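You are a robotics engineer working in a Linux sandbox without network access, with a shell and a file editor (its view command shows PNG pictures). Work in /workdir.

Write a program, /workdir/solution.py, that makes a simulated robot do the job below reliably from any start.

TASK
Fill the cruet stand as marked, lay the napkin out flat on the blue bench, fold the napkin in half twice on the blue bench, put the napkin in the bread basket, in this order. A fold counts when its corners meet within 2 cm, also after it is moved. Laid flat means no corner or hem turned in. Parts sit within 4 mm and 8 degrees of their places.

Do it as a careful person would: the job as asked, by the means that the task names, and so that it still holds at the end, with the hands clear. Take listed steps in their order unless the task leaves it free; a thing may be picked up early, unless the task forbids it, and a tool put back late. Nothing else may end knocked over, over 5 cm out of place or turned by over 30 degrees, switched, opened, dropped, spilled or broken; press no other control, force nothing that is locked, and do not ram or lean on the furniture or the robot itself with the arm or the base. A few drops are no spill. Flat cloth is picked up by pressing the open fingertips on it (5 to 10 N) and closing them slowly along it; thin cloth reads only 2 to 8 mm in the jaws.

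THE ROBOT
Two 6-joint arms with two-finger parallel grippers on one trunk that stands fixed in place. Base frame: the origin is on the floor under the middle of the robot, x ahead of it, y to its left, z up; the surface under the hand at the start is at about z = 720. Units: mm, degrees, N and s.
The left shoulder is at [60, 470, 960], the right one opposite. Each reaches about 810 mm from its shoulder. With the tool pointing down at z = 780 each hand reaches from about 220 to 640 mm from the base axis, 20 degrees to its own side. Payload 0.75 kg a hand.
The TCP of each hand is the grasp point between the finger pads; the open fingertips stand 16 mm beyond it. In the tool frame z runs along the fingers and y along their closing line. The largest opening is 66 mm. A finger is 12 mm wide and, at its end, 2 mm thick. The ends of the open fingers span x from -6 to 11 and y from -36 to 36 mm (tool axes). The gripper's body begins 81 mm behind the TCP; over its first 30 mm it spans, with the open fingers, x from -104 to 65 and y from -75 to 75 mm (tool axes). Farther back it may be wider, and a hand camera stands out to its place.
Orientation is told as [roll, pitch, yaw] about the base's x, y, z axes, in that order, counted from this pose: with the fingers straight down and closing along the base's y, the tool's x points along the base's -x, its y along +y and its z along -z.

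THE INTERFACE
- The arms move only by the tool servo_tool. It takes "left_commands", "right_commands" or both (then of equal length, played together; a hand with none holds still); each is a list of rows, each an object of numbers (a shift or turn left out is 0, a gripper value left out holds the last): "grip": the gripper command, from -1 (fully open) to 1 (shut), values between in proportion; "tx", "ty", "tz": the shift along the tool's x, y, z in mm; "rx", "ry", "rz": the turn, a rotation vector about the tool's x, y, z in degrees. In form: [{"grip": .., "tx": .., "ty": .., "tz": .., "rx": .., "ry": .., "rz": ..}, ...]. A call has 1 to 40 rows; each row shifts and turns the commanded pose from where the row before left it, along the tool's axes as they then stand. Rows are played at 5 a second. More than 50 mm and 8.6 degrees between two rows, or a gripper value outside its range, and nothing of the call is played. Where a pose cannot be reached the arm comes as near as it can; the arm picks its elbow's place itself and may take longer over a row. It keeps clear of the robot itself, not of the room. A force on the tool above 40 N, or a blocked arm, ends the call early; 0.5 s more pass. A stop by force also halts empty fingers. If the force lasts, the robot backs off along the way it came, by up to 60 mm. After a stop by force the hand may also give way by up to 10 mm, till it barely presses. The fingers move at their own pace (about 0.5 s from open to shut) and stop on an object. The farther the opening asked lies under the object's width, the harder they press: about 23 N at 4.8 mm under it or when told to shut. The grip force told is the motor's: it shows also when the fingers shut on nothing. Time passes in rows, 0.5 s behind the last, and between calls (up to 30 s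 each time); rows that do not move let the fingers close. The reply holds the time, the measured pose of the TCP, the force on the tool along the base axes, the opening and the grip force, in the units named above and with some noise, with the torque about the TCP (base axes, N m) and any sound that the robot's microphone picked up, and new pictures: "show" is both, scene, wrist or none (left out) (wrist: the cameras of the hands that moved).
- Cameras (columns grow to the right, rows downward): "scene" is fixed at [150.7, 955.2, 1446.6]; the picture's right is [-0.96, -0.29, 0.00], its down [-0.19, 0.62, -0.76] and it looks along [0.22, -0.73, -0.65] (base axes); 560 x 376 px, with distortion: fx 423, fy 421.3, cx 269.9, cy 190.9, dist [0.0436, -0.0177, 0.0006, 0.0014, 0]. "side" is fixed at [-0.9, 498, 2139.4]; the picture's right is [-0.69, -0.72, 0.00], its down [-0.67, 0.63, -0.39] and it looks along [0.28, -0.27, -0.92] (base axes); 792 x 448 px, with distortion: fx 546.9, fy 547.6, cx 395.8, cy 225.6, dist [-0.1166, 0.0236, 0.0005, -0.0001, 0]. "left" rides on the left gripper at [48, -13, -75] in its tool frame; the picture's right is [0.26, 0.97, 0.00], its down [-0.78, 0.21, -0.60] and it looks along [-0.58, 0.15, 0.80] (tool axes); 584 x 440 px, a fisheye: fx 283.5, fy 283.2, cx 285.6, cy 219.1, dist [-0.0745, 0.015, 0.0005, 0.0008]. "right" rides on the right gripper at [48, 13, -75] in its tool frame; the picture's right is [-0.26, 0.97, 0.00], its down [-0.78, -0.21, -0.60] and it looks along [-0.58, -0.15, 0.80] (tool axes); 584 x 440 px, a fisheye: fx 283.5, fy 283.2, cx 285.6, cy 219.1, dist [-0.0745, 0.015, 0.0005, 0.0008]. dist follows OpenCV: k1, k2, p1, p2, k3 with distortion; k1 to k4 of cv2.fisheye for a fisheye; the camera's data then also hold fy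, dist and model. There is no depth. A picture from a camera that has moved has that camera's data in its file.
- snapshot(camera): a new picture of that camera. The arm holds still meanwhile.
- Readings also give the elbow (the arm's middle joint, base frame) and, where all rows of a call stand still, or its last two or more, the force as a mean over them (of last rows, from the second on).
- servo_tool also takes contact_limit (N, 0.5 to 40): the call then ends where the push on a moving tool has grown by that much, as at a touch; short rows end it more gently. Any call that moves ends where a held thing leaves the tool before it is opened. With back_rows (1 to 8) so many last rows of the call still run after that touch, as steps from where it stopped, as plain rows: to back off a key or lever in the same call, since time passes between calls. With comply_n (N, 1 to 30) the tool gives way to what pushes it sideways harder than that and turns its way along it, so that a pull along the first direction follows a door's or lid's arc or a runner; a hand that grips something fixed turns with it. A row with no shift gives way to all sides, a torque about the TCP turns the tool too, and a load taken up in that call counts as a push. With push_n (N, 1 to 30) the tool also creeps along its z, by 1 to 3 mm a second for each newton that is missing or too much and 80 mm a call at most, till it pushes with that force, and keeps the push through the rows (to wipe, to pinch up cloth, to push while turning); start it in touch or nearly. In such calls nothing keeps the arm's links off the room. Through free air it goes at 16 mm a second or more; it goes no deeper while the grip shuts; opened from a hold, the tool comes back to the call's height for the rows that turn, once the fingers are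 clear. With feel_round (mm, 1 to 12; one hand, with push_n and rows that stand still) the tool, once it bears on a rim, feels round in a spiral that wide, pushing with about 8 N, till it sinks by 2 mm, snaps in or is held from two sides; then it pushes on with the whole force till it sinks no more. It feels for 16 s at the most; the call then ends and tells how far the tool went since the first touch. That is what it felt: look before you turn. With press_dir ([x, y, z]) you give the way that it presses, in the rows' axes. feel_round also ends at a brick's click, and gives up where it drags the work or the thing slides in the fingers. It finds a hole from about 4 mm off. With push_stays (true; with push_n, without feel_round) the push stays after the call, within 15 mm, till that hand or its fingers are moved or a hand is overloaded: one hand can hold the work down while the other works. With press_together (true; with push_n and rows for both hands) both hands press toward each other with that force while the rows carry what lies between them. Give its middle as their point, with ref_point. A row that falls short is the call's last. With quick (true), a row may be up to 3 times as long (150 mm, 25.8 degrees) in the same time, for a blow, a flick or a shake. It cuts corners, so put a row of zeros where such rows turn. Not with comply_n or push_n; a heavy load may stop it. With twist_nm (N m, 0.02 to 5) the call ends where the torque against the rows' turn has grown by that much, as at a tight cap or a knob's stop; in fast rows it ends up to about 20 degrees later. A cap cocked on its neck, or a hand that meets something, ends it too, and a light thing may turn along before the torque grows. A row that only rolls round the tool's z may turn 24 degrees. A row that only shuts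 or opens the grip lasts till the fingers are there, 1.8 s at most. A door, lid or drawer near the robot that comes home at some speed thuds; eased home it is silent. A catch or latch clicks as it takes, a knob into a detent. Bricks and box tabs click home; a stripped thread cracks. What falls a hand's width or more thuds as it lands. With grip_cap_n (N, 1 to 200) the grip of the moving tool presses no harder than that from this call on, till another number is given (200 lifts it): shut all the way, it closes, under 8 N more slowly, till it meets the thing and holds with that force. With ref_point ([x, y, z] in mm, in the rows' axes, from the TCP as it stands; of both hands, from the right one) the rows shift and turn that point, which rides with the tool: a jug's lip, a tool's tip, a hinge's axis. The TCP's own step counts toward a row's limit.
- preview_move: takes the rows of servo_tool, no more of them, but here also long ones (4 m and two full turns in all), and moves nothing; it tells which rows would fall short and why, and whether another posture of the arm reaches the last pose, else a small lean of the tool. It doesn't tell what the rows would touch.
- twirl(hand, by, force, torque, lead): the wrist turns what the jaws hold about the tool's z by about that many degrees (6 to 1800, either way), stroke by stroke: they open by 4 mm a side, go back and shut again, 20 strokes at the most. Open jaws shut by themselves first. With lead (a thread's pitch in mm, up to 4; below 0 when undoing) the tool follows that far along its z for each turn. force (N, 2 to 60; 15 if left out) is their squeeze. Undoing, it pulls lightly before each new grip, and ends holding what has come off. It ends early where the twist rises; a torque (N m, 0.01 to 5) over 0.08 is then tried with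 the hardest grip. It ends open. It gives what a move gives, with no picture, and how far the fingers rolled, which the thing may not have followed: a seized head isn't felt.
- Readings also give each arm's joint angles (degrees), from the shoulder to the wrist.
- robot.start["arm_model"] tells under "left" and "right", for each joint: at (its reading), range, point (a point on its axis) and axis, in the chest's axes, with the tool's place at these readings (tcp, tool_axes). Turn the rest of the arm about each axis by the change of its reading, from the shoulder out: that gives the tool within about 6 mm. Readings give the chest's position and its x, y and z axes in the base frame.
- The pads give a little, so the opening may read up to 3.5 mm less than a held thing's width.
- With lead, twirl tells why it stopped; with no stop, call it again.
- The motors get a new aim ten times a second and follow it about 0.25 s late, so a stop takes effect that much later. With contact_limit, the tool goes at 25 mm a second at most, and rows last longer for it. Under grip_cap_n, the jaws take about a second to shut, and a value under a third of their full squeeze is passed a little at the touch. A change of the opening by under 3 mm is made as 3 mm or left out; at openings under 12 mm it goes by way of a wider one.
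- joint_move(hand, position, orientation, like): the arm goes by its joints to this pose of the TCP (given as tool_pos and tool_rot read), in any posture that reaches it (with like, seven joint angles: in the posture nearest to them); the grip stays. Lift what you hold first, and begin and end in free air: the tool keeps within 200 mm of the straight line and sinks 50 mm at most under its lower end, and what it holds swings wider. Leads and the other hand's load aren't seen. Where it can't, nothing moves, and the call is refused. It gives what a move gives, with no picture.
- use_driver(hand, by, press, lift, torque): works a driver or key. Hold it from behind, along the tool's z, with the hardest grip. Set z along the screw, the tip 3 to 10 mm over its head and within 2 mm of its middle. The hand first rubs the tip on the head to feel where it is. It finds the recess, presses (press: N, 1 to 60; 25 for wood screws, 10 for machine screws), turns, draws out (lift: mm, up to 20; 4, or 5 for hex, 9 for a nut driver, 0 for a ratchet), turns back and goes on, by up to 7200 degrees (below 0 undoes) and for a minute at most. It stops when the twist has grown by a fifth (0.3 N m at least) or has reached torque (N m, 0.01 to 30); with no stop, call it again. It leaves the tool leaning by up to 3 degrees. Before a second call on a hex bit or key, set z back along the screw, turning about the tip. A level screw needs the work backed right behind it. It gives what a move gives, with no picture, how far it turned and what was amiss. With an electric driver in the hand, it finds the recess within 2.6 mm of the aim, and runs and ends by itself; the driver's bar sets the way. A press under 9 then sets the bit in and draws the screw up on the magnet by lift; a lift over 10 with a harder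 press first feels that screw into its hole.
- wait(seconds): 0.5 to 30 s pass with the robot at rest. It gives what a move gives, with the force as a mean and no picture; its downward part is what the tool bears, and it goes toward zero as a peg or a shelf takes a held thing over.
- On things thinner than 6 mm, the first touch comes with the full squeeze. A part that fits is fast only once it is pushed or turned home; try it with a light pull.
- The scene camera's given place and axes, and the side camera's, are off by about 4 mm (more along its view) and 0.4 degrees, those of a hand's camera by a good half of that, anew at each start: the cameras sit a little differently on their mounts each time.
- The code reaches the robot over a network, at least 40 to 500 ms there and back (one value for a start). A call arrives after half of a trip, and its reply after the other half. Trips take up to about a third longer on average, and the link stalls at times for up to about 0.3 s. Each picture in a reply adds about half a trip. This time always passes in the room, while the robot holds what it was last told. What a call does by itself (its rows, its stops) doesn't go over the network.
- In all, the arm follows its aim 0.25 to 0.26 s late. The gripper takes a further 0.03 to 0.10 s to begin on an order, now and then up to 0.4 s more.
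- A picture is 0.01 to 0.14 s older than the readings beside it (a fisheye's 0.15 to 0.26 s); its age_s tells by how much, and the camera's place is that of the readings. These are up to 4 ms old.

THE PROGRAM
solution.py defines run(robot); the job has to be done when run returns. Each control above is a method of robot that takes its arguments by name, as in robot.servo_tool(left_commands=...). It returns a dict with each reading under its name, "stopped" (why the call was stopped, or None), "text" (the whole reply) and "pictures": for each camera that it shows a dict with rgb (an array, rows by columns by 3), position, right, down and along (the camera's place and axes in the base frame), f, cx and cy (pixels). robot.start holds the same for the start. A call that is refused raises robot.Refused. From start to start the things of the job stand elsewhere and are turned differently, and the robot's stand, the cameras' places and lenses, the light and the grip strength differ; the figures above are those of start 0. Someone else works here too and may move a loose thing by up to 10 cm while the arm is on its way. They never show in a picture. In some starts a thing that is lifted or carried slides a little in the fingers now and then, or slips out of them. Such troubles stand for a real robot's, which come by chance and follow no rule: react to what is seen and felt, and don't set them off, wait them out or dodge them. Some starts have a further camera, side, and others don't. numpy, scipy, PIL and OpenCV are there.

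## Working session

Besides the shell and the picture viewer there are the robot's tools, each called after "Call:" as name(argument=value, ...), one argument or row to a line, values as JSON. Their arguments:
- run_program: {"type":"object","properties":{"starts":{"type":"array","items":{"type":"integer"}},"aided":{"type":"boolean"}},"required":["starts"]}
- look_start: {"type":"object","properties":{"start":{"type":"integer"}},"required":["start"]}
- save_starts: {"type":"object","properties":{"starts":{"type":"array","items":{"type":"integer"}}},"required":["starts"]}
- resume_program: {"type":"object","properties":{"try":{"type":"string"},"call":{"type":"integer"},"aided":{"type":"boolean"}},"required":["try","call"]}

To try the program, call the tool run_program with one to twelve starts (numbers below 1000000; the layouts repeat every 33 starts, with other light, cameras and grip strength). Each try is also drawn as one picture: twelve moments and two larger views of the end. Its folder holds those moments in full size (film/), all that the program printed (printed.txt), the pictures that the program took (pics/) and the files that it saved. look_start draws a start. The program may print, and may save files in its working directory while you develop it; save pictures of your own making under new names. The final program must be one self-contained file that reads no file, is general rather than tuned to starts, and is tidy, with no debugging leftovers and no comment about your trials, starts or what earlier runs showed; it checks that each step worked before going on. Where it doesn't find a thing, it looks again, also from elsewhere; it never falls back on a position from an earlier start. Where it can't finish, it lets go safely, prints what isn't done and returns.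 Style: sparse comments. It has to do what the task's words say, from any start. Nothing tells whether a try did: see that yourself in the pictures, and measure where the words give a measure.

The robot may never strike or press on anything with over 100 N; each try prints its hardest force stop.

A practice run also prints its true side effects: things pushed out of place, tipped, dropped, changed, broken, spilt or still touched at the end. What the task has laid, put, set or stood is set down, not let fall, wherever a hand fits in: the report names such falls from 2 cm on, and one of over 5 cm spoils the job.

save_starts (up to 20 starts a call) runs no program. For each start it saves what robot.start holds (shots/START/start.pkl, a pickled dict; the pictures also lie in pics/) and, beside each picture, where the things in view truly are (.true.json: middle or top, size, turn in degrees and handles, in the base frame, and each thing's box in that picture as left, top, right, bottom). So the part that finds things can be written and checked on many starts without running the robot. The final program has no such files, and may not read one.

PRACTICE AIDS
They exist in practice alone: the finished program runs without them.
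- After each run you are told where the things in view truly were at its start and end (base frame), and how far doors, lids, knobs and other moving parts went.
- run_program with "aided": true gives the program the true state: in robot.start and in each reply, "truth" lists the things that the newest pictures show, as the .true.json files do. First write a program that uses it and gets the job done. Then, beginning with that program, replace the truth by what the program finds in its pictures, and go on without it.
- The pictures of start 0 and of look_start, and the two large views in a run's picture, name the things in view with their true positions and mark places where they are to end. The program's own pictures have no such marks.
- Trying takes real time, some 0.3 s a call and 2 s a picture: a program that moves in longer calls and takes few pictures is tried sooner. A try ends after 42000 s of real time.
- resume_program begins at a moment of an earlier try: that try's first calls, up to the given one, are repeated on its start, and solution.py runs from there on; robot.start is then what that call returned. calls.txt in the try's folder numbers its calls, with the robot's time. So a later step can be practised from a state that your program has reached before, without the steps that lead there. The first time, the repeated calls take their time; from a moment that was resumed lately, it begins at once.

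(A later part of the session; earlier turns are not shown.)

```bash
cd /workdir/dev; cat parts/10_base.py
```

```text
"""Fills the cruet stand, spreads the napkin, folds it twice and lays it in the bread basket."""
import functools
import itertools
import re

import cv2
import numpy as np
from scipy import ndimage
from scipy.optimize import least_squares
from scipy.spatial import cKDTree
from scipy.spatial.transform import Rotation

BENCH_Z = 720.0
UP = np.array([0.0, 0.0, 1.0])
SOFTNESS = np.array([0.33, 0.2, 0.15, 0.4, 0.4, 0.4])  # degrees a newton metre
TOOL_DOWN = np.diag([-1.0, 1.0, -1.0])


class Unfinished(Exception):
    pass


# ---------------------------------------------------------------- geometry

def turn(vector):
    return Rotation.from_rotvec(np.radians(vector)).as_matrix()


def turn_of(matrix):
    return np.degrees(Rotation.from_matrix(matrix).as_rotvec())


def about_z(angle):
    c, s = np.cos(np.radians(angle)), np.sin(np.radians(angle))
    return np.array([[c, -s, 0], [s, c, 0], [0, 0, 1.0]])


def about_y(angle):
    c, s = np.cos(np.radians(angle)), np.sin(np.radians(angle))
    return np.array([[c, 0, s], [0, 1.0, 0], [-s, 0, c]])


def tool_axes(angles):
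    roll, pitch, yaw = angles
    c, s = np.cos(np.radians(roll)), np.sin(np.radians(roll))
    return about_z(yaw) @ about_y(pitch) @ np.array([[1.0, 0, 0], [0, c, -s], [0, s, c]]) @ TOOL_DOWN


def tool_angles(axes):
    return Rotation.from_matrix(axes @ TOOL_DOWN).as_euler("xyz", degrees=True)


def wrap(angle):
    return (angle + 180) % 360 - 180


def norm(vector):
    return np.linalg.norm(vector, axis=-1)


def unit(vector):
    vector = np.asarray(vector, float)
    return vector / (norm(vector)[..., None] + 1e-12)


def heading(vector):
    return np.degrees(np.arctan2(vector[1], vector[0]))


def toward(angle):
    return np.array([np.cos(np.radians(angle)), np.sin(np.radians(angle))])


def at_height(points, z):
    points = np.asarray(points, float)[..., :2]
    return np.concatenate([points, np.full(points.shape[:-1] + (1,), z)], -1)


def raised(pose, height):
    return np.asarray(pose, float) + [0, 0, height, 0, 0, 0]


# ---------------------------------------------------------------- cameras

class View:
    """A picture with its camera's pose; a hand's picture follows that arm's calibration."""

    def __init__(self, picture, arm=None):
        self.rgb = np.asarray(picture["rgb"])
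        self.focal = np.array([picture["f"], picture.get("fy", picture["f"])], float)
        self.middle = np.array([picture["cx"], picture["cy"]], float)
        self.dist = np.array(picture.get("dist", np.zeros(5)), float)
        self.fisheye = picture.get("model") == "fisheye"
        axes = np.array([picture["right"], picture["down"], picture["along"]], float).T
        self.told = np.array(picture["position"], float), Rotation.from_matrix(axes).as_matrix()
        self.arm = arm
        self.position, self.axes = self.told
        if arm:
            self.joints, self.width = arm.joints.copy(), arm.width
            self.told_tool = arm.forward(self.joints)
            self.update()

    def pose_with(self, errors):
        p0, r0 = self.told_tool
        p1, r1 = self.arm.frame(self.joints, errors)
        return (p1 + r1 @ (r0.T @ (self.told[0] - p0) + errors[6:9]),
                r1 @ turn(errors[9:12]) @ r0.T @ self.told[1])

    def update(self):
        if self.arm:
            self.position, self.axes = self.pose_with(self.arm.errors)
            self.tool = self.arm.frame(self.joints)
        return self

    def project(self, points, pose=None):
        position, axes = pose or (self.position, self.axes)
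        local = (np.asarray(points, float) - position) @ axes
        xy, z, k = local[..., :2], local[..., 2:], self.dist
        if self.fisheye:
            radius = norm(xy)[..., None] + 1e-9
            angle = np.minimum(np.arctan2(radius, z), 1.6)
            s = angle ** 2
            flat = xy / radius * angle * (1 + s * (k[0] + s * (k[1] + s * (k[2] + s * k[3]))))
        else:
            xy = np.clip(xy / np.maximum(z, 1), -1.6, 1.6)
            s = np.sum(xy ** 2, -1, keepdims=True)
            flat = (xy * (1 + s * (k[0] + s * (k[1] + s * k[4])))
                    + 2 * xy.prod(-1, keepdims=True) * k[[2, 3]] + (s + 2 * xy ** 2) * k[[3, 2]])
        return flat * self.focal + self.middle

    def rays(self, pixels):
        flat = (np.asarray(pixels, float) - self.middle) / self.focal
        k, seen = self.dist, norm(flat)[..., None] + 1e-9
        true = seen
        for _ in range(8):
            s = true ** 2
            true = seen / (1 + s * (k[0] + s * (k[1] + (s * (k[2] + s * k[3]) if self.fisheye else 0))))
        angle = true if self.fisheye else np.arctan(true)
        return np.concatenate([flat / seen * np.sin(angle), np.cos(angle)], -1) @ self.axes.T

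    def on_plane(self, pixels, z):
        rays = self.rays(pixels)
        return self.position + rays * ((z - self.position[2]) / np.minimum(rays[..., 2:], -1e-3))


def sample(image, pixels, border=0):
    grid = np.asarray(pixels, np.float32)
    shape = grid.shape[:-1]
    count = int(np.prod(shape))
    flat = np.zeros((-(-count // 1024) * 1024, 2), np.float32)
    flat[:count] = grid.reshape(-1, 2)
    values = cv2.remap(image, flat.reshape(-1, 1024, 2), None, cv2.INTER_LINEAR, borderValue=(border,) * 4)
    return values.reshape((-1,) + image.shape[2:])[:count].reshape(shape + image.shape[2:])


def disc(radius):
    return cv2.getStructuringElement(cv2.MORPH_ELLIPSE, (2 * int(radius) + 1,) * 2)


class Grid:
    """A level raster: rows run along x, columns along y."""

    def __init__(self, low, high, step):
        self.low, self.step = np.array(low, float), step
        self.shape = tuple(np.ceil((np.array(high) - self.low) / step).astype(int))
        self.points = self.point(np.stack(np.indices(self.shape), -1))

    def point(self, cell):
        return self.low + np.asarray(cell) * self.step

    def cell(self, point):
        return (np.asarray(point)[..., :2] - self.low) / self.step

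    def read(self, image, points, border=0):
        return sample(image, self.cell(points)[..., ::-1], border)


# ---------------------------------------------------------------- arms

class Arm:
    """Poses are true ones, as [x, y, z, roll, pitch, yaw] with the yaw not wrapped."""

    def __init__(self, start, name):
        self.name, self.side = name, 1 if name == "left" else -1
        model, used = start["arm_model"][name], [0, 1, 3, 4, 5, 6]
        points = np.array(model["point"])[used] + start["chest position"]
        self.shoulder = points[1]
        self.upper, self.fore = norm(points[2] - points[1]), norm(points[4] - points[2])
        self.hand = norm(np.array(model["tcp"]) + start["chest position"] - points[4])
        self.crank = np.degrees(np.arccos(self.fore / self.upper))
        self.limits = np.array(model["range"])[used]
        self.errors = np.zeros(15)  # joint zeros, the camera's shift and turn on its mount, the shoulder's shift
        self.grip = -1.0
        self.read(start)
        self.command = self.joints - self.lag(self.joints)[0]
        self.goal = self.pose()

    def read(self, reply):
        self.force = np.array(reply[self.name + "_force"], float)
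        self.width = reply[self.name + "_grip_width"]
        told = np.array(reply[self.name + "_joint angles"], float)[[0, 1, 3, 4, 5, 6]]
        fine = self.inverse(np.array(reply[self.name + "_tool_pos"]),
                            tool_axes(reply[self.name + "_tool_rot"]), told)[0]
        self.joints = fine if np.abs(fine - told).max() < 0.5 else told

    def forward(self, q):
        base = about_z(-self.side * q[0])
        fore = base @ about_y(q[1] + q[2])
        axes = fore @ about_z(-self.side * q[3]) @ about_y(q[4]) @ about_z(-self.side * q[5])
        elbow = self.shoulder + self.upper * (base @ about_y(q[1] + self.crank))[:, 2]
        return elbow + self.fore * fore[:, 2] + self.hand * axes[:, 2], axes

    def inverse(self, position, axes, near):
        """Joint angles for a pose, and how many degrees the elbow is from being stretched."""
        wrist = position - self.hand * axes[:, 2] - self.shoulder
        span, azimuth = norm(wrist), heading(wrist)
        cosine = (span ** 2 - self.upper ** 2 - self.fore ** 2) / (2 * self.upper * self.fore)
        bend = np.arccos(np.clip(cosine, -1, 1))
        lift = np.degrees(np.arctan2(norm(wrist[:2]), wrist[2])
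                          - np.arctan2(self.fore * np.sin(bend), self.upper + self.fore * np.cos(bend)))
        bend = np.degrees(bend)
        rest = (about_z(azimuth) @ about_y(lift + bend)).T @ axes
        first, last = heading(rest[:, 2]), heading([-rest[2, 0], rest[2, 1]])
        middle = np.degrees(np.arccos(np.clip(rest[2, 2], -1, 1)))
        options = np.array([[-self.side * azimuth, lift - self.crank, bend + self.crank,
                             -self.side * (first + flip), middle * (1 - flip / 90), -self.side * (last + flip)]
                            for flip in (0, 180)])
        options = near + wrap(options - near)
        q = options[np.argmin(np.abs(options - near)[:, 3:].sum(1))]
        return q, bend - 10 if cosine < 1 else -10 - 100 * (cosine - 1)

    def posture(self, pose, most_twist=100):
        """The usual joint angles for a pose, with the wrist bent downward and its roll told by the yaw."""
        roll = self.side * (pose[5] - heading(pose[:2] - self.shoulder[:2]))
        q, spare = self.solve(pose, np.array([0, 0, 90, 0, 80, roll]))
        if wrap(q[4]) < 0 or abs(q[3]) > 60:
            twist = wrap(q[3] + 180 * (wrap(q[4]) < 0))
            q, spare = self.solve(pose, np.array([0, 0, 90, twist, 60, roll - twist]))
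        return q, min(spare, q[4] - 12, most_twist - abs(q[3]))

    def frame(self, joints=None, errors=None):
        errors = self.errors if errors is None else errors
        position, axes = self.forward((self.joints if joints is None else joints) + errors[:6])
        return position + errors[12:], axes

    def solve(self, pose, near):
        """The readings at which the tool truly has this pose, and how many degrees the joints have to spare."""
        q, spare = self.inverse(pose[:3] - self.errors[12:], tool_axes(pose[3:]), near + self.errors[:6])
        q = q - self.errors[:6]
        return q, min(spare, (q - self.limits[:, 0]).min(), (self.limits[:, 1] - q).min(), q[2] - self.crank - 10)

    def pose(self):
        position, axes = self.frame()
        angles = tool_angles(axes)
        expected = self.side * (self.joints[5] - self.joints[0])
        angles[2] = expected + wrap(angles[2] - expected)
        return np.r_[position, angles]

    def lag(self, q):
        """How far the soft joints sag from their command, and how far friction lets them trail it."""
        sines = np.sin(np.radians([q[1] + self.crank, q[1] + q[2], q[1] + q[2] + q[4]]))
        elbow = 3.0 * sines[1] + 0.65 * sines[2]
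        shoulder = 5.4 * sines[0] + elbow
        return (np.array([0, 0.2 * shoulder, 0.12 * elbow, 0, 0, 0]),
                np.array([0.18, 0.5 + 0.11 * abs(shoulder), 0.45, 0.15, 0.25, 0.18]))

    def give(self, force):
        """How far a force on the fingers shifts and turns the tool."""
        here, axes = self.frame()
        slopes = np.array([self.frame(self.joints + step)[0] - here for step in np.eye(6)])
        there, bent = self.frame(self.joints + SOFTNESS * (slopes @ force) * 0.0573)
        return np.r_[there - here, wrap(tool_angles(bent) - tool_angles(axes))]

    def drag(self):
        """Where each joint stands in its friction band: 1 when it is being drawn upward, -1 downward."""
        sag, friction = self.lag(self.joints)
        return (self.command + sag - self.joints) / friction

    def assume(self, drag):
        sag, friction = self.lag(self.joints)
        self.command = self.joints - sag + drag * friction

    def rows(self, poses, grips):
        """Servo rows that lead through the poses; with each, its joint command and how the joints then move."""
        q, drag = self.joints, np.clip(self.drag(), -1, 1)
        position, axes = self.forward(self.command)
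        rows, states, run = [], [], np.zeros(6)
        for pose, grip in zip(poses, grips):
            step = self.solve(pose, q)[0] - q
            q, drag = q + step, np.clip(drag + step / 0.06, -1, 1)
            run = np.where(run * step > 0, run, 0) + step
            sag, friction = self.lag(q)
            aim, aim_axes = self.forward(q - sag + drag * friction)
            shift, twist = axes.T @ (aim - position), turn_of(axes.T @ aim_axes)
            shift, twist = shift * min(1, 49.5 / (norm(shift) + 1e-9)), twist * min(1, 8.5 / (norm(twist) + 1e-9))
            position, axes = position + axes @ shift, axes @ turn(twist)
            rows.append(dict(zip(("tx", "ty", "tz", "rx", "ry", "rz", "grip"), map(float, [*shift, *twist, grip]))))
            states.append((self.inverse(position, axes, q)[0], run))
        return rows, states


def grip_for(width):
    return float(np.clip(1 - width / 33.0, -1, 1))


class Rig:
    def __init__(self, robot):
        self.robot = robot
        self.left, self.right = Arm(robot.start, "left"), Arm(robot.start, "right")
        self.arms = [self.left, self.right]
        self.fixed = [name for name in ("side", "scene") if name in robot.start["pictures"]]
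        self.rested = True

    def other(self, arm):
        return self.right if arm is self.left else self.left

    def note(self, reply):
        self.reply, self.rested = reply, False
        for arm in self.arms:
            arm.read(reply)
        return reply["stopped"]

    def play(self, paths, grips=None, pressing=False, **options):
        """Plays equally long lists of poses, one a row; returns why it was stopped, or None."""
        first, count = 0, len(next(iter(paths.values())))
        grips = {arm: np.broadcast_to((grips or {}).get(arm, arm.grip), count) for arm in paths}
        while first < count:
            last = first + int(np.ceil((count - first) / np.ceil((count - first) / 40)))
            commands, states = {}, {}
            for arm, path in paths.items():
                commands[arm.name + "_commands"], states[arm] = arm.rows(path[first:last], grips[arm][first:last])
            stopped = self.note(self.robot.servo_tool(**commands, **options))
            cut = re.search(r"(?:the arm can:|stopped in) row (\d+)", self.reply["text"])
            if cut:
                last = min(last, first + max(1, int(cut[1])))
            for arm, path in paths.items():
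                (arm.command, run), arm.goal = states[arm][last - first - 1], np.array(path[last - 1])
                arm.grip = float(grips[arm][last - 1])
                if stopped or cut and norm(arm.pose()[:3] - arm.goal[:3]) > 12:
                    arm.command, arm.goal = arm.joints - arm.lag(arm.joints)[0], arm.pose()
                elif not pressing:
                    known = np.where(np.abs(run) > 1, np.sign(run), 0)
                    arm.assume(np.clip(arm.drag(), np.where(known > 0, 0.8, -1.2), np.where(known < 0, -0.8, 1.2)))
            # bunched cloth that settles in the jaws is told as lost
            if stopped and not ("left the tool" in stopped and all(1 < arm.width < 12 for arm in paths)):
                return stopped
            if any(norm(arm.goal[:3] - path[last - 1][:3]) > 60 for arm, path in paths.items()):
                return "out of reach"
            first = last
        return None

    def move(self, routes, speed=170, grips=None, **options):
        """Moves the arms together along straight lines through their waypoints."""
        routes = {arm: np.vstack([arm.goal, np.atleast_2d(route)]) for arm, route in routes.items()}
        paths = {arm: [] for arm in routes}
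        for leg in range(len(next(iter(routes.values()))) - 1):
            steps = np.array([route[leg + 1] - route[leg] for route in routes.values()])
            count = int(max(norm(steps[:, :3]).max() / (speed / 5), norm(steps[:, 3:]).max() / 7)) + 1
            for (arm, route), step in zip(routes.items(), steps):
                paths[arm] += [route[leg] + step * (k + 1) / count for k in range(count)]
        return self.play(paths, grips, **options)

    def travel(self, routes, speed=170, grips=None):
        stopped = self.move(routes, speed, grips)
        if stopped:
            raise Unfinished("an arm was stopped on its way: " + stopped)

    def settle(self, arms, within=1.0, tries=4):
        for _ in range(tries):
            off = [arm for arm in arms if norm(arm.pose()[:3] - arm.goal[:3]) > within]
            if not off:
                break
            self.play({arm: [arm.goal] for arm in off})

    def set_grip(self, grips, rows=2, **options):
        commands = {}
        for arm, grip in grips.items():
            commands[arm.name + "_commands"] = [{"grip": float(g)} for g in np.linspace(arm.grip, grip, rows + 1)[1:]]
            arm.grip = grip
        return self.note(self.robot.servo_tool(**commands, **options))

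    def wait(self, seconds):
        self.note(self.robot.wait(seconds=seconds))
        self.rested = True

    def look(self, camera):
        arm = camera if isinstance(camera, Arm) else None
        if arm and not self.rested:
            self.wait(0.5)
        name = arm.name if arm else camera
        return View(self.robot.snapshot(camera=name)["pictures"][name], arm)
```

```bash
cd /workdir/dev; cat parts/30_room.py parts/50_survey.py parts/52_mover.py
```

```text
# ---------------------------------------------------------------- clearance

TIP = 16.0
TOUCH_Z = BENCH_Z + 3
DECK_EDGE, DECK_TOP = 181.0, 838.0
PEDESTAL_RADIUS, PEDESTAL_TOP = 105.0, 920.0
BASKET_HALF, BASKET_FLOOR, BASKET_RIM = 125.0, BENCH_Z + 6, BENCH_Z + 30


def box_surface(x, y, z, step):
    axes = [np.linspace(a, b, int(abs(b - a) / step) + 2) for a, b in (x, y, z)]
    points = np.stack(np.meshgrid(*axes, indexing="ij"), -1)
    inner = np.zeros(points.shape[:3], bool)
    inner[1:-1, 1:-1, 1:-1] = True
    return points[~inner]


@functools.lru_cache(None)
def hand_shape(side, width):
    """Points on the gripper in the tool frame."""
    parts = [box_surface((-28, 25), (-75, 75), (-97, -72), 14),
             box_surface((25, 65), (-26 * side, 0), (-92, -68), 14),
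             box_surface((-117, -40), (-28, 28), (-137, -93), 16),
             box_surface((-40, 25), (-25, 25), (-225, -97), 20)]
    for sign, z in itertools.product((1, -1), np.linspace(-72, TIP, 12)):
        low, high, thick = (np.interp(z, (-72, -50, -25, 0, TIP), values)
                            for values in ((-28, -24, -17, -8, -6), (28, 28, 20, 13, 11), (24, 22, 15, 8, 3)))
        parts.append([[x, sign * (width / 2 + y), z] for x in np.linspace(low, high, 4) for y in (0, thick)])
    return np.vstack(parts)


def hand_points(arm, pose, width):
    return hand_shape(arm.side, int(width)) @ tool_axes(pose[3:]).T + pose[:3]


def link_points(arm, pose):
    """Points along the middles of the forearm and the upper arm."""
    q = arm.posture(pose)[0] + arm.errors[:6]
    elbow = arm.shoulder + arm.upper * (about_z(-arm.side * q[0]) @ about_y(q[1] + arm.crank))[:, 2]
    wrist = pose[:3] - arm.hand * tool_axes(pose[3:])[:, 2]
    return np.vstack([np.linspace(wrist, elbow, 12), np.linspace(elbow, arm.shoulder, 8)[1:5]])


def outside(*depths):
    """The distance from a solid, given how far a point lies beyond each of its perpendicular bounds."""
    return (np.sqrt(sum(np.maximum(depth, 0) ** 2 for depth in depths))
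            + np.minimum(functools.reduce(np.maximum, depths), 0))


def from_post(points, xy, radius, top):
    return outside(norm(points[..., :2] - xy[:2]) - radius, points[..., 2] - top)


def from_block(points, place, half, top):
    local = np.abs((points[..., :2] - place[:2]) @ about_z(place[2])[:2, :2]) - half
    return outside(local[..., 0], local[..., 1], points[..., 2] - top)


def from_deck(points):
    return outside(points[..., 0] - DECK_EDGE, points[..., 2] - DECK_TOP, DECK_TOP - 52 - points[..., 2])


def from_stand(points, stand):
    local = (points - on_stand(stand, np.r_[HANDLE, 0])) @ about_z(stand[2])
    ring = outside(np.abs(local[..., 0]) - 3, norm(local[..., 1:] - [0, HANDLE_TOP - 21 - STAND_TOP]) - 22)
    return np.minimum.reduce([from_block(points, stand, STAND_HALF, STAND_TOP), ring,
                              from_post(points, on_stand(stand, np.r_[HANDLE, 0]), 4, HANDLE_TOP - 20)])


class Room:
    """What is known to stand on and around the bench."""

    def __init__(self, calibration):
        self.calibration = calibration
        self.ledge, self.basket, self.loose, self.seated = None, None, {}, []

    @property
    def stand(self):
        return self.calibration.stand

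    def seat(self, cruet, stand=None):
        return at_height(on_stand(self.stand if stand is None else stand, cruet.well), WELL_FLOOR)

    def feet(self, stand=None):
        return {**self.loose, **{cruet: self.seat(cruet, stand) for cruet in self.seated}}

    def hidden(self, view, margin=6, but=None, stand=None):
        """Where a picture shows fingers or cruets."""
        mask = blind(view, margin)
        for cruet, foot in self.feet(stand).items():
            for rings in cruet.rings(2) if cruet is not but else ():
                points = rings + foot
                points[:, 2] = np.maximum(points[:, 2], STAND_TOP if cruet in self.seated else 0)
                paint_hull(mask, view, points)
        return mask

    @property
    def front(self):
        return max(self.ledge[0] - 540, DECK_EDGE)

    def before_ledge(self, points):
        return self.ledge[0] + self.ledge[1] * points[..., 1] - points[..., 0]

    def gap(self, points, without=()):
        """How far each point is from the nearest thing, the bench's top aside."""
        z, gaps = points[..., 2], [from_deck(points)]
        if self.ledge:
            gaps.append(self.before_ledge(points) - 4 + 0.6 * np.maximum(z - BENCH_Z - 60, 0))
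        if self.basket is not None and "basket" not in without:
            gaps.append(np.maximum(from_block(points, self.basket, BASKET_HALF, BASKET_RIM),
                                   -from_block(points, self.basket, BASKET_HALF - 14, 2000)))
        if "stand" not in without:
            gaps.append(from_stand(points, self.stand))
        for cruet, foot in self.feet().items():
            if cruet not in without:
                apart = norm(points[..., :2] - foot[:2])
                gaps += [outside(apart - radius, z - foot[2] - top) for radius, top in cruet.steps]
        return np.minimum.reduce(gaps)

    def clearance(self, arm, pose, width, without=()):
        points = hand_points(arm, pose, width)
        body = points[(points - pose[:3]) @ tool_axes(pose[3:])[:, 2] < -25]
        position, axes = arm.forward(arm.posture(pose)[0])
        told = hand_shape(arm.side, int(width)) @ axes.T + position  # the robot guards itself by its readings
        return min(self.gap(points, without).min(), body[:, 2].min() - BENCH_Z, from_deck(told).min() + 4,
                   from_post(told, arm.shoulder, PEDESTAL_RADIUS, PEDESTAL_TOP).min() - 2,
                   self.gap(link_points(arm, pose), without).min() - 30)


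def between_hands(arms, poses, width):
    clouds = [(hand_points(arm, pose, width), link_points(arm, pose)) for arm, pose in zip(arms, poses)]
    return min(cKDTree(a).query(b)[0].min() - 30 * (i + j) - 4
               for (i, a), (j, b) in itertools.product(enumerate(clouds[0]), enumerate(clouds[1])))


def tip_of(pose):
    return pose[:3] + TIP * tool_axes(pose[3:])[:, 2]


def tipped(tip, axes, yaw):
    """The pose with the fingertips at a point, its yaw near the given one."""
    angles = tool_angles(axes)
    angles[2] = yaw + wrap(angles[2] - yaw)
    return np.r_[tip - TIP * axes[:, 2], angles]


def leaned(arm, pose, spare=14):
    """The pose, leaning outward about the fingertips as far as the reach asks."""
    tip, axes = tip_of(pose), tool_axes(pose[3:])
    hinge = np.cross(unit(np.r_[tip[:2] - arm.shoulder[:2], 0]), UP)
    best = (-999, pose)
    for tilt in range(0, 46 if tip[2] < BENCH_Z + 60 else 76, 3):
        moved = tipped(tip, turn(tilt * hinge) @ axes, pose[5])
        room = arm.posture(moved)[1]
        if room > (spare if tip[2] > BENCH_Z + 120 else 5):
            return moved
        best = max(best, (room - tilt / 10, moved), key=lambda entry: entry[0])
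    return best[1]


def leaning(arm, tip, yaw):
    return leaned(arm, tipped(tip, tool_axes([0, 0, yaw]), yaw))


# ---------------------------------------------------------------- looking around

def camera_on_tool(arm):
    """The hand camera's place, and the middle of its free field of view, in the tool frame."""
    return np.array([48.0, -13.0 * arm.side, -75.0]), unit([-0.2, 0.05 * arm.side, 0.98])


def viewpoint(arm, target, yaw, slant, distance):
    """The pose from which the hand's camera sees the target along a ray that leans toward yaw."""
    place, ray = camera_on_tool(arm)
    angles = np.array([0.0, 11.5 - slant, yaw])
    return np.r_[np.asarray(target) - tool_axes(angles) @ (place + distance * ray), angles]


def aimed(arm, wrist, target, roll):
    """The pose with the wrist at this point and the camera on the target, rolled about its line of sight."""
    place, axes = camera_on_tool(arm)[0] + [0, 0, arm.hand], TOOL_DOWN
    for _ in range(8):
        line = unit(target - wrist - axes @ place)
        yaw = heading((target - wrist)[:2])
        level = about_z(yaw) @ about_y(11.5 - np.degrees(np.arctan2(line[:2] @ toward(yaw), -line[2])))
        axes = turn(roll * line) @ level @ TOOL_DOWN
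    return np.r_[wrist + arm.hand * axes[:, 2], tool_angles(axes)]


def in_reach(arm, poses, spare=8):
    return all(arm.posture(pose)[1] > spare for pose in np.atleast_2d(poses))


class Survey:
    """Finds the things and calibrates the arms on the stand."""

    def __init__(self, rig):
        self.rig, self.calibration = rig, Calibration(rig.arms)
        self.room = Room(self.calibration)

    def parking(self, arm):
        return np.array([380, arm.side * 520, 1080, 0, 0, 0.0])

    def go(self, arm, pose, width=None, floor=930):
        """To a pose by a way that leads over everything on the bench."""
        route = [pose]
        if arm.goal[2] < floor - 5:
            route.insert(0, within_reach(arm, raised(arm.goal, floor - arm.goal[2]), 3))
        if pose[2] < floor - 5:
            route.insert(-1, within_reach(arm, raised(pose, floor - pose[2]), 3))
        self.rig.travel({arm: route}, 220, width and {arm: grip_for(width)})

    def park(self, arm):
        self.go(arm, self.parking(arm))

    def see(self, arm, pose):
        self.go(arm, pose, 66, 910)
        return self.rig.look(arm)

    def see_stand(self, view, around=None):
        around = self.room.stand if around is None else around
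        sighting = sight_stand(view, around, self.room.hidden(view, stand=around))
        if sighting:
            self.calibration.add(sighting)
        return sighting

    def find_stand(self, around=None):
        left, around = self.rig.left, self.room.stand if around is None else around
        places = [(320, 330), (320, 130), (320, 530), (500, 330), (500, 130), (500, 530)]
        for x, y in ([] if around is None else [np.maximum(around[:2], (300, 0))]) + places:
            view = self.see(left, within_reach(left, viewpoint(left, [x, y, STAND_TOP], 0, 11.5 + (x - 320) / 12, 400)))
            if self.see_stand(view, around):
                return view
        raise Unfinished("the cruet stand was not found")

    def calibrate(self, arm, poses, wanted):
        """Sees the stand in several postures."""
        views, seen = [], 0
        for pose in poses:
            if seen < wanted and in_reach(arm, pose, 8):
                views.append(self.see(arm, pose))
                seen += self.see_stand(views[-1]) is not None
        if seen < 4:
            raise Unfinished("the %s hand could not see the cruet stand" % arm.name)
        return views

    def middle(self):
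        return on_stand(self.calibration.stand, np.zeros(3))

    def near_poses(self, arm):
        for yaw, slant, distance in [(80, 30, 300), (140, 15, 280), (20, 0, 270), (-60, 35, 320), (-120, 25, 300),
                                     (-170, 35, 380), (-90, 5, 270), (-30, 20, 300), (40, 20, 300)]:
            options = [viewpoint(arm, self.middle(), yaw, slant + more, distance + farther)
                       for farther in range(0, 301, 30) for more in (0, 8, 16, 24, -10)]
            yield from [pose for pose in options if in_reach(arm, pose, 15) and pose[2] > 915 and pose[0] > 215][:1]

    def far_poses(self, arm):
        for azimuth, radius, z, roll in [(62, 540, 1130, 0), (68, 560, 1080, 40), (52, 560, 1090, 30),
                                         (45, 550, 1080, -25), (55, 500, 1170, -45), (66, 560, 1070, -30),
                                         (66, 500, 1200, 20), (56, 570, 1060, 0), (60, 530, 1140, 45)]:
            wrist = np.r_[arm.shoulder[:2] + radius * toward(azimuth), z]
            yield aimed(arm, wrist, self.middle(), roll)

    def overview(self, arm, target):
        line = target[:2] - arm.shoulder[:2]
        radius = np.clip(norm(line) - 200, 220, 510)
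        wrist = arm.shoulder + np.r_[radius * unit(line), min(330, np.sqrt(580 ** 2 - radius ** 2))]
        return aimed(arm, wrist, at_height(target[:2] - 50 * unit(line), BENCH_Z), 0)

    def sweep(self, shift=0):
        """Pictures of the bench around the stand."""
        left, views = self.rig.left, []
        for x, across, yaw in [(400, 160, 30), (560, 130, 0), (620, -130, -15), (450, -170, -45)]:
            target = [x - shift / 2, self.room.stand[1] + across + np.sign(across) * shift, BENCH_Z]
            pose = viewpoint(left, target, yaw + shift / 4, 28, 400)
            views.append(self.see(left, within_reach(left, np.r_[max(pose[0], 290), pose[1:]])))
        return views

    def see_basket(self):
        right, room = self.rig.right, self.room
        views = []
        for target in ([] if room.basket is None else [room.basket[:2]]) + [
                np.array([x, room.stand[1] + across]) for x, across in ((380, -580), (420, -440), (360, -720))]:
            views.append(self.see(right, self.overview(right, target)))
            found = find_basket(views[-2:], target)
            if found is not None:
                room.basket = found
                return views
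        raise Unfinished("the bread basket was not found")

    def begin(self):
        """Calibrates both arms and finds the stand, the ledge and the basket; returns the left hand's pictures."""
        (left, right), room = self.rig.arms, self.room
        self.park(right)
        views = [self.find_stand()]
        views += self.calibrate(left, self.near_poses(left), 7)
        for _ in range(3):
            places = len(self.calibration.places)
            self.park(left)
            self.calibrate(right, self.far_poses(right), 6)
            self.park(right)
            views.append(self.find_stand())
            if len(self.calibration.places) == places:
                break
            self.calibration.forget(right)
        views = [view.update() for view in views]
        for shift in (0, 80):
            views += self.sweep(shift)
            room.ledge = room.ledge or find_ledge(views[-4:] + self.see_basket())
            if room.ledge:
                self.park(right)
                return views
        raise Unfinished("the end of the bench was not found")


def within_reach(arm, pose, spare=10):
    """The pose, drawn toward the shoulder as far as needed."""
    inward = np.r_[unit(arm.shoulder[:2] - pose[:2]), np.zeros(4)]
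    for back in range(0, 300, 10):
        if in_reach(arm, pose + back * inward, spare):
            return pose + back * inward
    return pose


# ---------------------------------------------------------------- making room on the bench

ZONE = 250.0  # the napkin needs the bench clear this far to each side
LEEWAY = 34.0  # how far from its place the stand may be left


class Mover:
    """Slides the stand and the basket along the bench, and keeps count so that they can be put back."""

    def __init__(self, rig, survey):
        self.rig, self.survey, self.room = rig, survey, survey.room
        self.stand_shift, self.basket_shift = np.zeros(2), np.zeros(2)

    def draw(self, arm, pose, width, step):
        """Grips from above and draws the thing along; returns how far it went in the hand."""
        rig = self.rig
        step = np.r_[step, 0, 0, 0, 0]
        self.survey.go(arm, raised(pose, 50), width)
        rig.travel({arm: [pose]}, 60)
        rig.settle([arm], 1.5, 3)
        rig.set_grip({arm: 1}, 4)
        start = arm.pose()
        print("draw", arm.width, step[:2])
        if 1.5 < arm.width < width - 6:
            rig.move({arm: [raised(pose + step, 1)]}, 45, pressing=True)
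            rig.move({arm: [raised(arm.pose(), -1)]}, 45, pressing=True)
        moved = (arm.pose() - start)[:2]
        rig.set_grip({arm: grip_for(width)}, 4)
        rig.travel({arm: [within_reach(arm, raised(arm.goal, 60), 2)]}, 70)
        return moved

    def slide_stand(self, step):
        arm, room = self.rig.left, self.room
        ring = at_height(on_stand(room.stand, np.r_[HANDLE, 0]), HANDLE_TOP - 8)
        radial = heading(ring - arm.shoulder)
        moved = self.draw(arm, np.r_[ring, 0, 0, radial + (room.stand[2] - radial) % 180 - 90], 24, step)
        self.stand_shift += moved
        self.survey.find_stand(room.stand + np.r_[moved, 0])

    def slide_basket(self, step):
        arm, room = self.rig.right, self.room
        rim = room.basket[:2] + (BASKET_HALF - 7) * toward(room.basket[2] - 90)
        moved = self.draw(arm, np.r_[rim, BASKET_RIM + 2, 0, 0, room.basket[2]], 34, step)
        self.basket_shift += moved
        room.basket = room.basket + np.r_[moved, 0]
        self.survey.see_basket()

    def free_step(self, step):
        """As much of a shift as the stand has room for."""
        room = self.room
        rim = on_stand(room.stand, box_surface((-85, 85), (-70, 70), (0, 0), 15))
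        feet = np.array([foot + np.r_[-cruet.radius, 0, cruet.height - 30] for cruet, foot in room.feet().items()
                         if cruet in room.seated] + [rim[0]])
        points = np.vstack([rim, feet])
        gaps = [room.gap(points + np.r_[share * step, 0], ["stand"] + room.seated).min() for share in np.linspace(0, 1, 21)]
        return step * (np.argmin(np.r_[np.array(gaps) > min(8, gaps[0] - 0.5), False]) - 1) / 20

    def make_room(self):
        room, square = self.room, np.array([[1, 1, 0], [1, -1, 0], [-1, 1, 0], [-1, -1, 0]])
        for _ in range(3):
            lack = ZONE - on_stand(room.stand, square * np.r_[STAND_HALF, 0])[:, 1].min()
            if lack > 15:
                self.slide_stand(self.free_step(np.array([0, lack])))
        for _ in range(3):
            lack = ZONE + room.basket[1] + BASKET_HALF * np.abs(toward(room.basket[2])).sum()
            if lack > 15:
                self.slide_basket(np.array([0, -lack]))

    def put_back(self):
        for _ in range(4):
            if abs(self.basket_shift[1]) > 8:
                self.survey.see_basket()
                self.slide_basket(-self.basket_shift)
        self.survey.park(self.rig.right)
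        for _ in range(4):
            excess = self.stand_shift - [np.clip(self.stand_shift[0], -LEEWAY, LEEWAY), 0]
            if norm(excess) > 8:
                self.survey.find_stand()
                self.slide_stand(self.free_step(-excess))
        self.survey.park(self.rig.left)
        if norm(self.basket_shift) > 45 or norm(self.stand_shift) > 48:
            raise Unfinished("the stand or the basket is not back in its place")
```

```bash
cd /workdir/dev; cat parts/60_napkin.py
```

```text
# ---------------------------------------------------------------- seeing the napkin

SIDE = 330.0
CHECK = 29.3  # the period of the checks; the napkin's midlines are borders between stripes


def hues(rgb):
    """Redness against green, and warmth against blue."""
    r, g, b = np.moveaxis(rgb, -1, 0) + 4
    return (r - g) / (r + g), (r - b) / (r + b), (g - b) / (g + b)


def spread_out(values, known, sigma):
    """Fills a raster from its known cells."""
    known = known.astype(np.float32)
    blur = lambda image: cv2.GaussianBlur(image, (0, 0), sigma)
    return (blur(values * known) + 1e-3 * np.median(values[known > 0])) / (blur(known) + 1e-3)


def cloth_in(view, grid, room, z):
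    """For each cell: whether this picture shows cloth there, and whether it shows the cell at all."""
    points = at_height(grid.points, z)
    pixels = view.project(points)
    rgb = sample(smooth(view, 0.5), pixels)
    hidden = room.hidden(view, 4)
    paint_hull(hidden, view, on_stand(room.stand, box_surface((-85, 85), (-70, 70), (-26, 0), 200)))
    shown = (sample(hidden, pixels, 1) == 0) & (room.before_ledge(points) > 6) & (points[..., 0] > room.front + 3)
    red, warm, yellow = hues(rgb)
    checks = shown & (red > 0.24) & (yellow < 0.4 * red) & (rgb[..., 0] > 45)
    checks = cv2.morphologyEx(checks.astype(np.uint8), cv2.MORPH_OPEN, disc(2 / grid.step))
    if checks.sum() * grid.step ** 2 < 200:
        return np.zeros(grid.shape, bool), shown, red
    distance = ndimage.distance_transform_edt(checks == 0) * grid.step
    near = shown & (distance < 18) & (warm > -0.08)
    whites = near & (red < np.percentile(red[near], 25))
    white, tint = np.median(warm[whites]), np.median(yellow[whites])
    bench = spread_out(warm, shown & (distance > 30) & (warm < white - 0.03), 12 / grid.step)
    cloth = shown & (distance < 45) & (warm > (white + bench) / 2) & (yellow < tint + 0.06 + 0.3 * np.maximum(red, 0))
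    return cloth, shown, red


class Corner:
    """A tip of the outline; trueness tells how well it and its checks match a flat corner of the napkin."""

    def __init__(self, napkin, index):
        outline = napkin.outline
        self.tip = outline[index]
        near = napkin.inner[norm(napkin.inner - self.tip) < 55]
        self.inward = heading(near.mean(0) - self.tip)
        self.opening = len(near) * 9 / (np.pi * 55 ** 2) * 360
        fits = [self.match(napkin, self.inward + turned) for turned in range(-16, 17, 4)]
        self.trueness, point, inward = max(fits, key=lambda fit: fit[0])
        if self.trueness > 0.55:
            self.tip, self.inward = point, inward

    def match(self, napkin, inward):
        axes = np.array([toward(inward - 45), toward(inward + 45)])
        steps = np.arange(-27, 80, 2.0)
        points = self.tip + np.stack(np.meshgrid(steps, steps, indexing="ij"), -1) @ axes
        cloth, red = (napkin.grid.read(image, points) for image in (napkin.mask.astype(np.float32), napkin.red))
        u, v = np.meshgrid(*[np.arange(-15, 64, 2.0)] * 2, indexing="ij")
        inside = ((u > 0) & (v > 0)).astype(np.float32)
        total = lambda image, weight: cv2.matchTemplate(image, weight.astype(np.float32), cv2.TM_CCORR)
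        wrong = (inside.sum() - total(cloth, inside) + total(cloth, 1 - inside)) / inside.sum()
        spread = np.sqrt(np.maximum(total(red ** 2, inside) - total(red, inside) ** 2 / inside.sum(), 1e-3))
        checks = sum(np.abs(total(red, unit((inside * np.sin(2 * np.pi * (w - SIDE / 2) / CHECK)).ravel()).reshape(u.shape)))
                     for w in (u, v)) / spread / np.sqrt(2)
        score = checks - 2 * wrong
        cell = np.array(np.unravel_index(np.argmax(score), score.shape))
        return score.max(), self.tip + (2 * cell - 12) @ axes, inward


class Napkin:
    """The napkin's outline on the bench, from pictures taken at different places."""

    def __init__(self, views, room, z=BENCH_Z + 3):
        self.grid = grid = Grid((150, -560), (780, 480), 1.0)
        self.views = views  # dev
        masks, shown, reds = map(np.array, zip(*(cloth_in(view, grid, room, z) for view in views)))
        self.sights = list(zip(reds, shown))
        mask = (masks.any(0) & (masks | ~shown).all(0)).astype(np.uint8)
        mask = cv2.morphologyEx(cv2.morphologyEx(mask, cv2.MORPH_CLOSE, disc(2)), cv2.MORPH_OPEN, disc(2))
        contours = cv2.findContours(mask, cv2.RETR_EXTERNAL, cv2.CHAIN_APPROX_NONE)[0]
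        self.area = max(map(cv2.contourArea, contours), default=0)
        if self.area:
            contour = max(contours, key=cv2.contourArea)
            self.mask = cv2.drawContours(np.zeros_like(mask), [contour], 0, 1, -1)
            self.outline = grid.point(contour[:, 0, ::-1])
            self.inner = grid.points[::3, ::3][self.mask[::3, ::3] > 0]
            self.middle = self.inner.mean(0)
            nearness = shown / np.array([norm(at_height(grid.points, z) - view.position) ** 6 for view in views])
            self.red = ((reds * nearness).sum(0) / (nearness.sum(0) + 1e-30)).astype(np.float32)

    def corners(self):
        kernel = disc(28).astype(np.float32)
        filled = self.grid.read(cv2.filter2D(self.mask.astype(np.float32), -1, kernel / kernel.sum()), self.outline)
        tips = (filled < 0.42) & (filled <= ndimage.minimum_filter1d(filled, 61, mode="wrap"))
        return [Corner(self, index) for index in np.flatnonzero(tips & ~np.roll(tips, 1))]

    def frame(self):
        """The corners of the four straight lines that bound the outline best, counterclockwise."""
        box = cv2.boxPoints(cv2.minAreaRect(self.outline.astype(np.float32))).astype(float)
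        box = box[np.argsort([heading(point - self.middle) for point in box])]
        for _ in range(3):
            lines = []
            for a, b in zip(box, np.roll(box, -1, 0)):
                along, across = (self.outline - a) @ unit(b - a), (self.outline - a) @ toward(heading(b - a) + 90)
                near = (np.abs(along - norm(b - a) / 2) < norm(b - a) / 2 - 15) & (np.abs(across) < 30)
                if near.sum() < 20:
                    return box
                *way, x, y = cv2.fitLine(self.outline[near].astype(np.float32), cv2.DIST_L2, 0, 0.01, 0.01).ravel()
                lines.append([way[1], -way[0], way[0] * y - way[1] * x])
            meets = np.cross(np.roll(lines, 1, 0), lines)
            box = meets[:, :2] / meets[:, 2:]
        return box

    @property
    def upright(self):
        """The frame's corners: far left, near left, near right, far right."""
        return np.roll(self.frame, -np.argmax(self.frame @ [1, 1]), 0)

    @property
    def sides(self):
        return norm(np.roll(self.frame, -1, 0) - self.frame)

    def stripe_way(self, about):
        """The direction of the stripes that run near a given one."""
        core = cv2.erode(self.mask, disc(10))[::3, ::3] > 0
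        angles = heading(about) + np.arange(-7, 7.1, 0.2)
        strength = np.zeros(len(angles))
        for red, shown in self.sights:
            used = core & shown[::3, ::3]
            points, values = self.grid.points[::3, ::3][used], red[::3, ::3][used]
            bands = (points @ toward(heading(about) + 90) // (2 * CHECK)).astype(int)
            waves = np.exp(2j * np.pi / CHECK * points @ toward(angles + 90))
            for band in np.unique(bands):
                strength += np.abs((values[bands == band] - values.mean()) @ waves[bands == band])
        return toward(angles[np.argmax(strength)])

    def shear(self):
        """By how many degrees the weave is out of square; positive where the frame's first corner is acute."""
        a, b, c, d = self.frame
        return np.degrees(np.arcsin(self.stripe_way(b - a + c - d) @ self.stripe_way(d - a + c - b)))

    def tips(self):
        """For each corner of the frame: the outline's farthest point, the way into the cloth, and how blunt it is."""
        tips = []
        for corner, before, after in zip(self.frame, np.roll(self.frame, 1, 0), np.roll(self.frame, -1, 0)):
            inward = unit(unit(before - corner) + unit(after - corner))
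            depth = self.outline @ inward
            front = self.outline[depth < depth.min() + 5]
            across = front @ toward(heading(inward) + 90)
            middle = (front[np.argmin(across)] + front[np.argmax(across)]) / 2
            tips.append((middle + (depth.min() - middle @ inward) * inward, inward, np.ptp(across)))
        return tips

    @property
    def tip_gaps(self):
        return norm(self.outline[:, None] - self.frame).min(0)

    @property
    def dents(self):
        """How far the outline strays inside and outside its frame."""
        depths = [cv2.pointPolygonTest(self.frame.astype(np.float32), tuple(map(float, point)), True) for point in self.outline[::3]]
        return max(depths), -min(depths)

    def is_open(self):
        """Whether all four tips show, though there may be rucks."""
        return (self.area > 0.88 * SIDE ** 2 and self.sides.min() > SIDE - 45
                and max(blunt for _, _, blunt in self.tips) < 25 and max(self.dents) < 20)

    def is_flat(self):
        return (self.is_open() and self.area > 0.98 * SIDE ** 2 and self.sides.min() > SIDE - 9
                and self.tip_gaps.max() < 10 and max(self.dents) < 9 and abs(self.shear) < 2)

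    def is_strip(self):
        """Whether it lies folded once, lengthwise away from the robot, with no layer standing out."""
        left, near, right, far = norm(np.roll(self.upright, -1, 0) - self.upright)
        return (self.area > 0.47 * SIDE ** 2 and min(left, right) > SIDE - 14 and right - left < 9 and max(near, far) < 173
                and self.tip_gaps.max() < 10 and max(self.dents) < 8)

    def is_square(self):
        return (self.area > 0.225 * SIDE ** 2 and self.sides.max() < 178 and self.tip_gaps.max() < 12
                and max(self.dents) < 10)

    def stripes(self, point, way):
        """The stripes that cross a line through a point, as a wave's amplitude and phase there."""
        along, across = np.arange(-58, 58.1, 2.0), np.arange(-12, 18, 2.0)
        inward = toward(heading(way) + 90)
        inward *= np.sign(inward @ (self.middle - point))
        profile = self.grid.read(self.red, point + along[:, None, None] * way + across[:, None] * inward).mean(1)
        return np.sum((profile - profile.mean()) * np.hanning(len(along)) * np.exp(2j * np.pi * along / CHECK))

    def midline(self, inset, most):
        """Points on the line that halves the napkin, inside its left and its right edge, told by the checks."""
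        first = np.argmax(self.frame[:, 1] + np.roll(self.frame[:, 1], -1))
        a, b, c, d = np.roll(self.frame, -first, 0)
        ends, ways = np.array([a + b, c + d]) / 2, unit(np.array([b - a, c - d]))
        points = ends + inset * unit(ends[::-1] - ends)
        waves = np.array([self.stripes(point, way) for point, way in zip(points, ways)])
        shifts = np.angle(waves * -1j * np.sign(waves.sum().imag)) / (2 * np.pi) * CHECK
        print("midline", shifts, np.abs(waves))
        return points + np.clip(shifts, -most, most)[:, None] * ways
```

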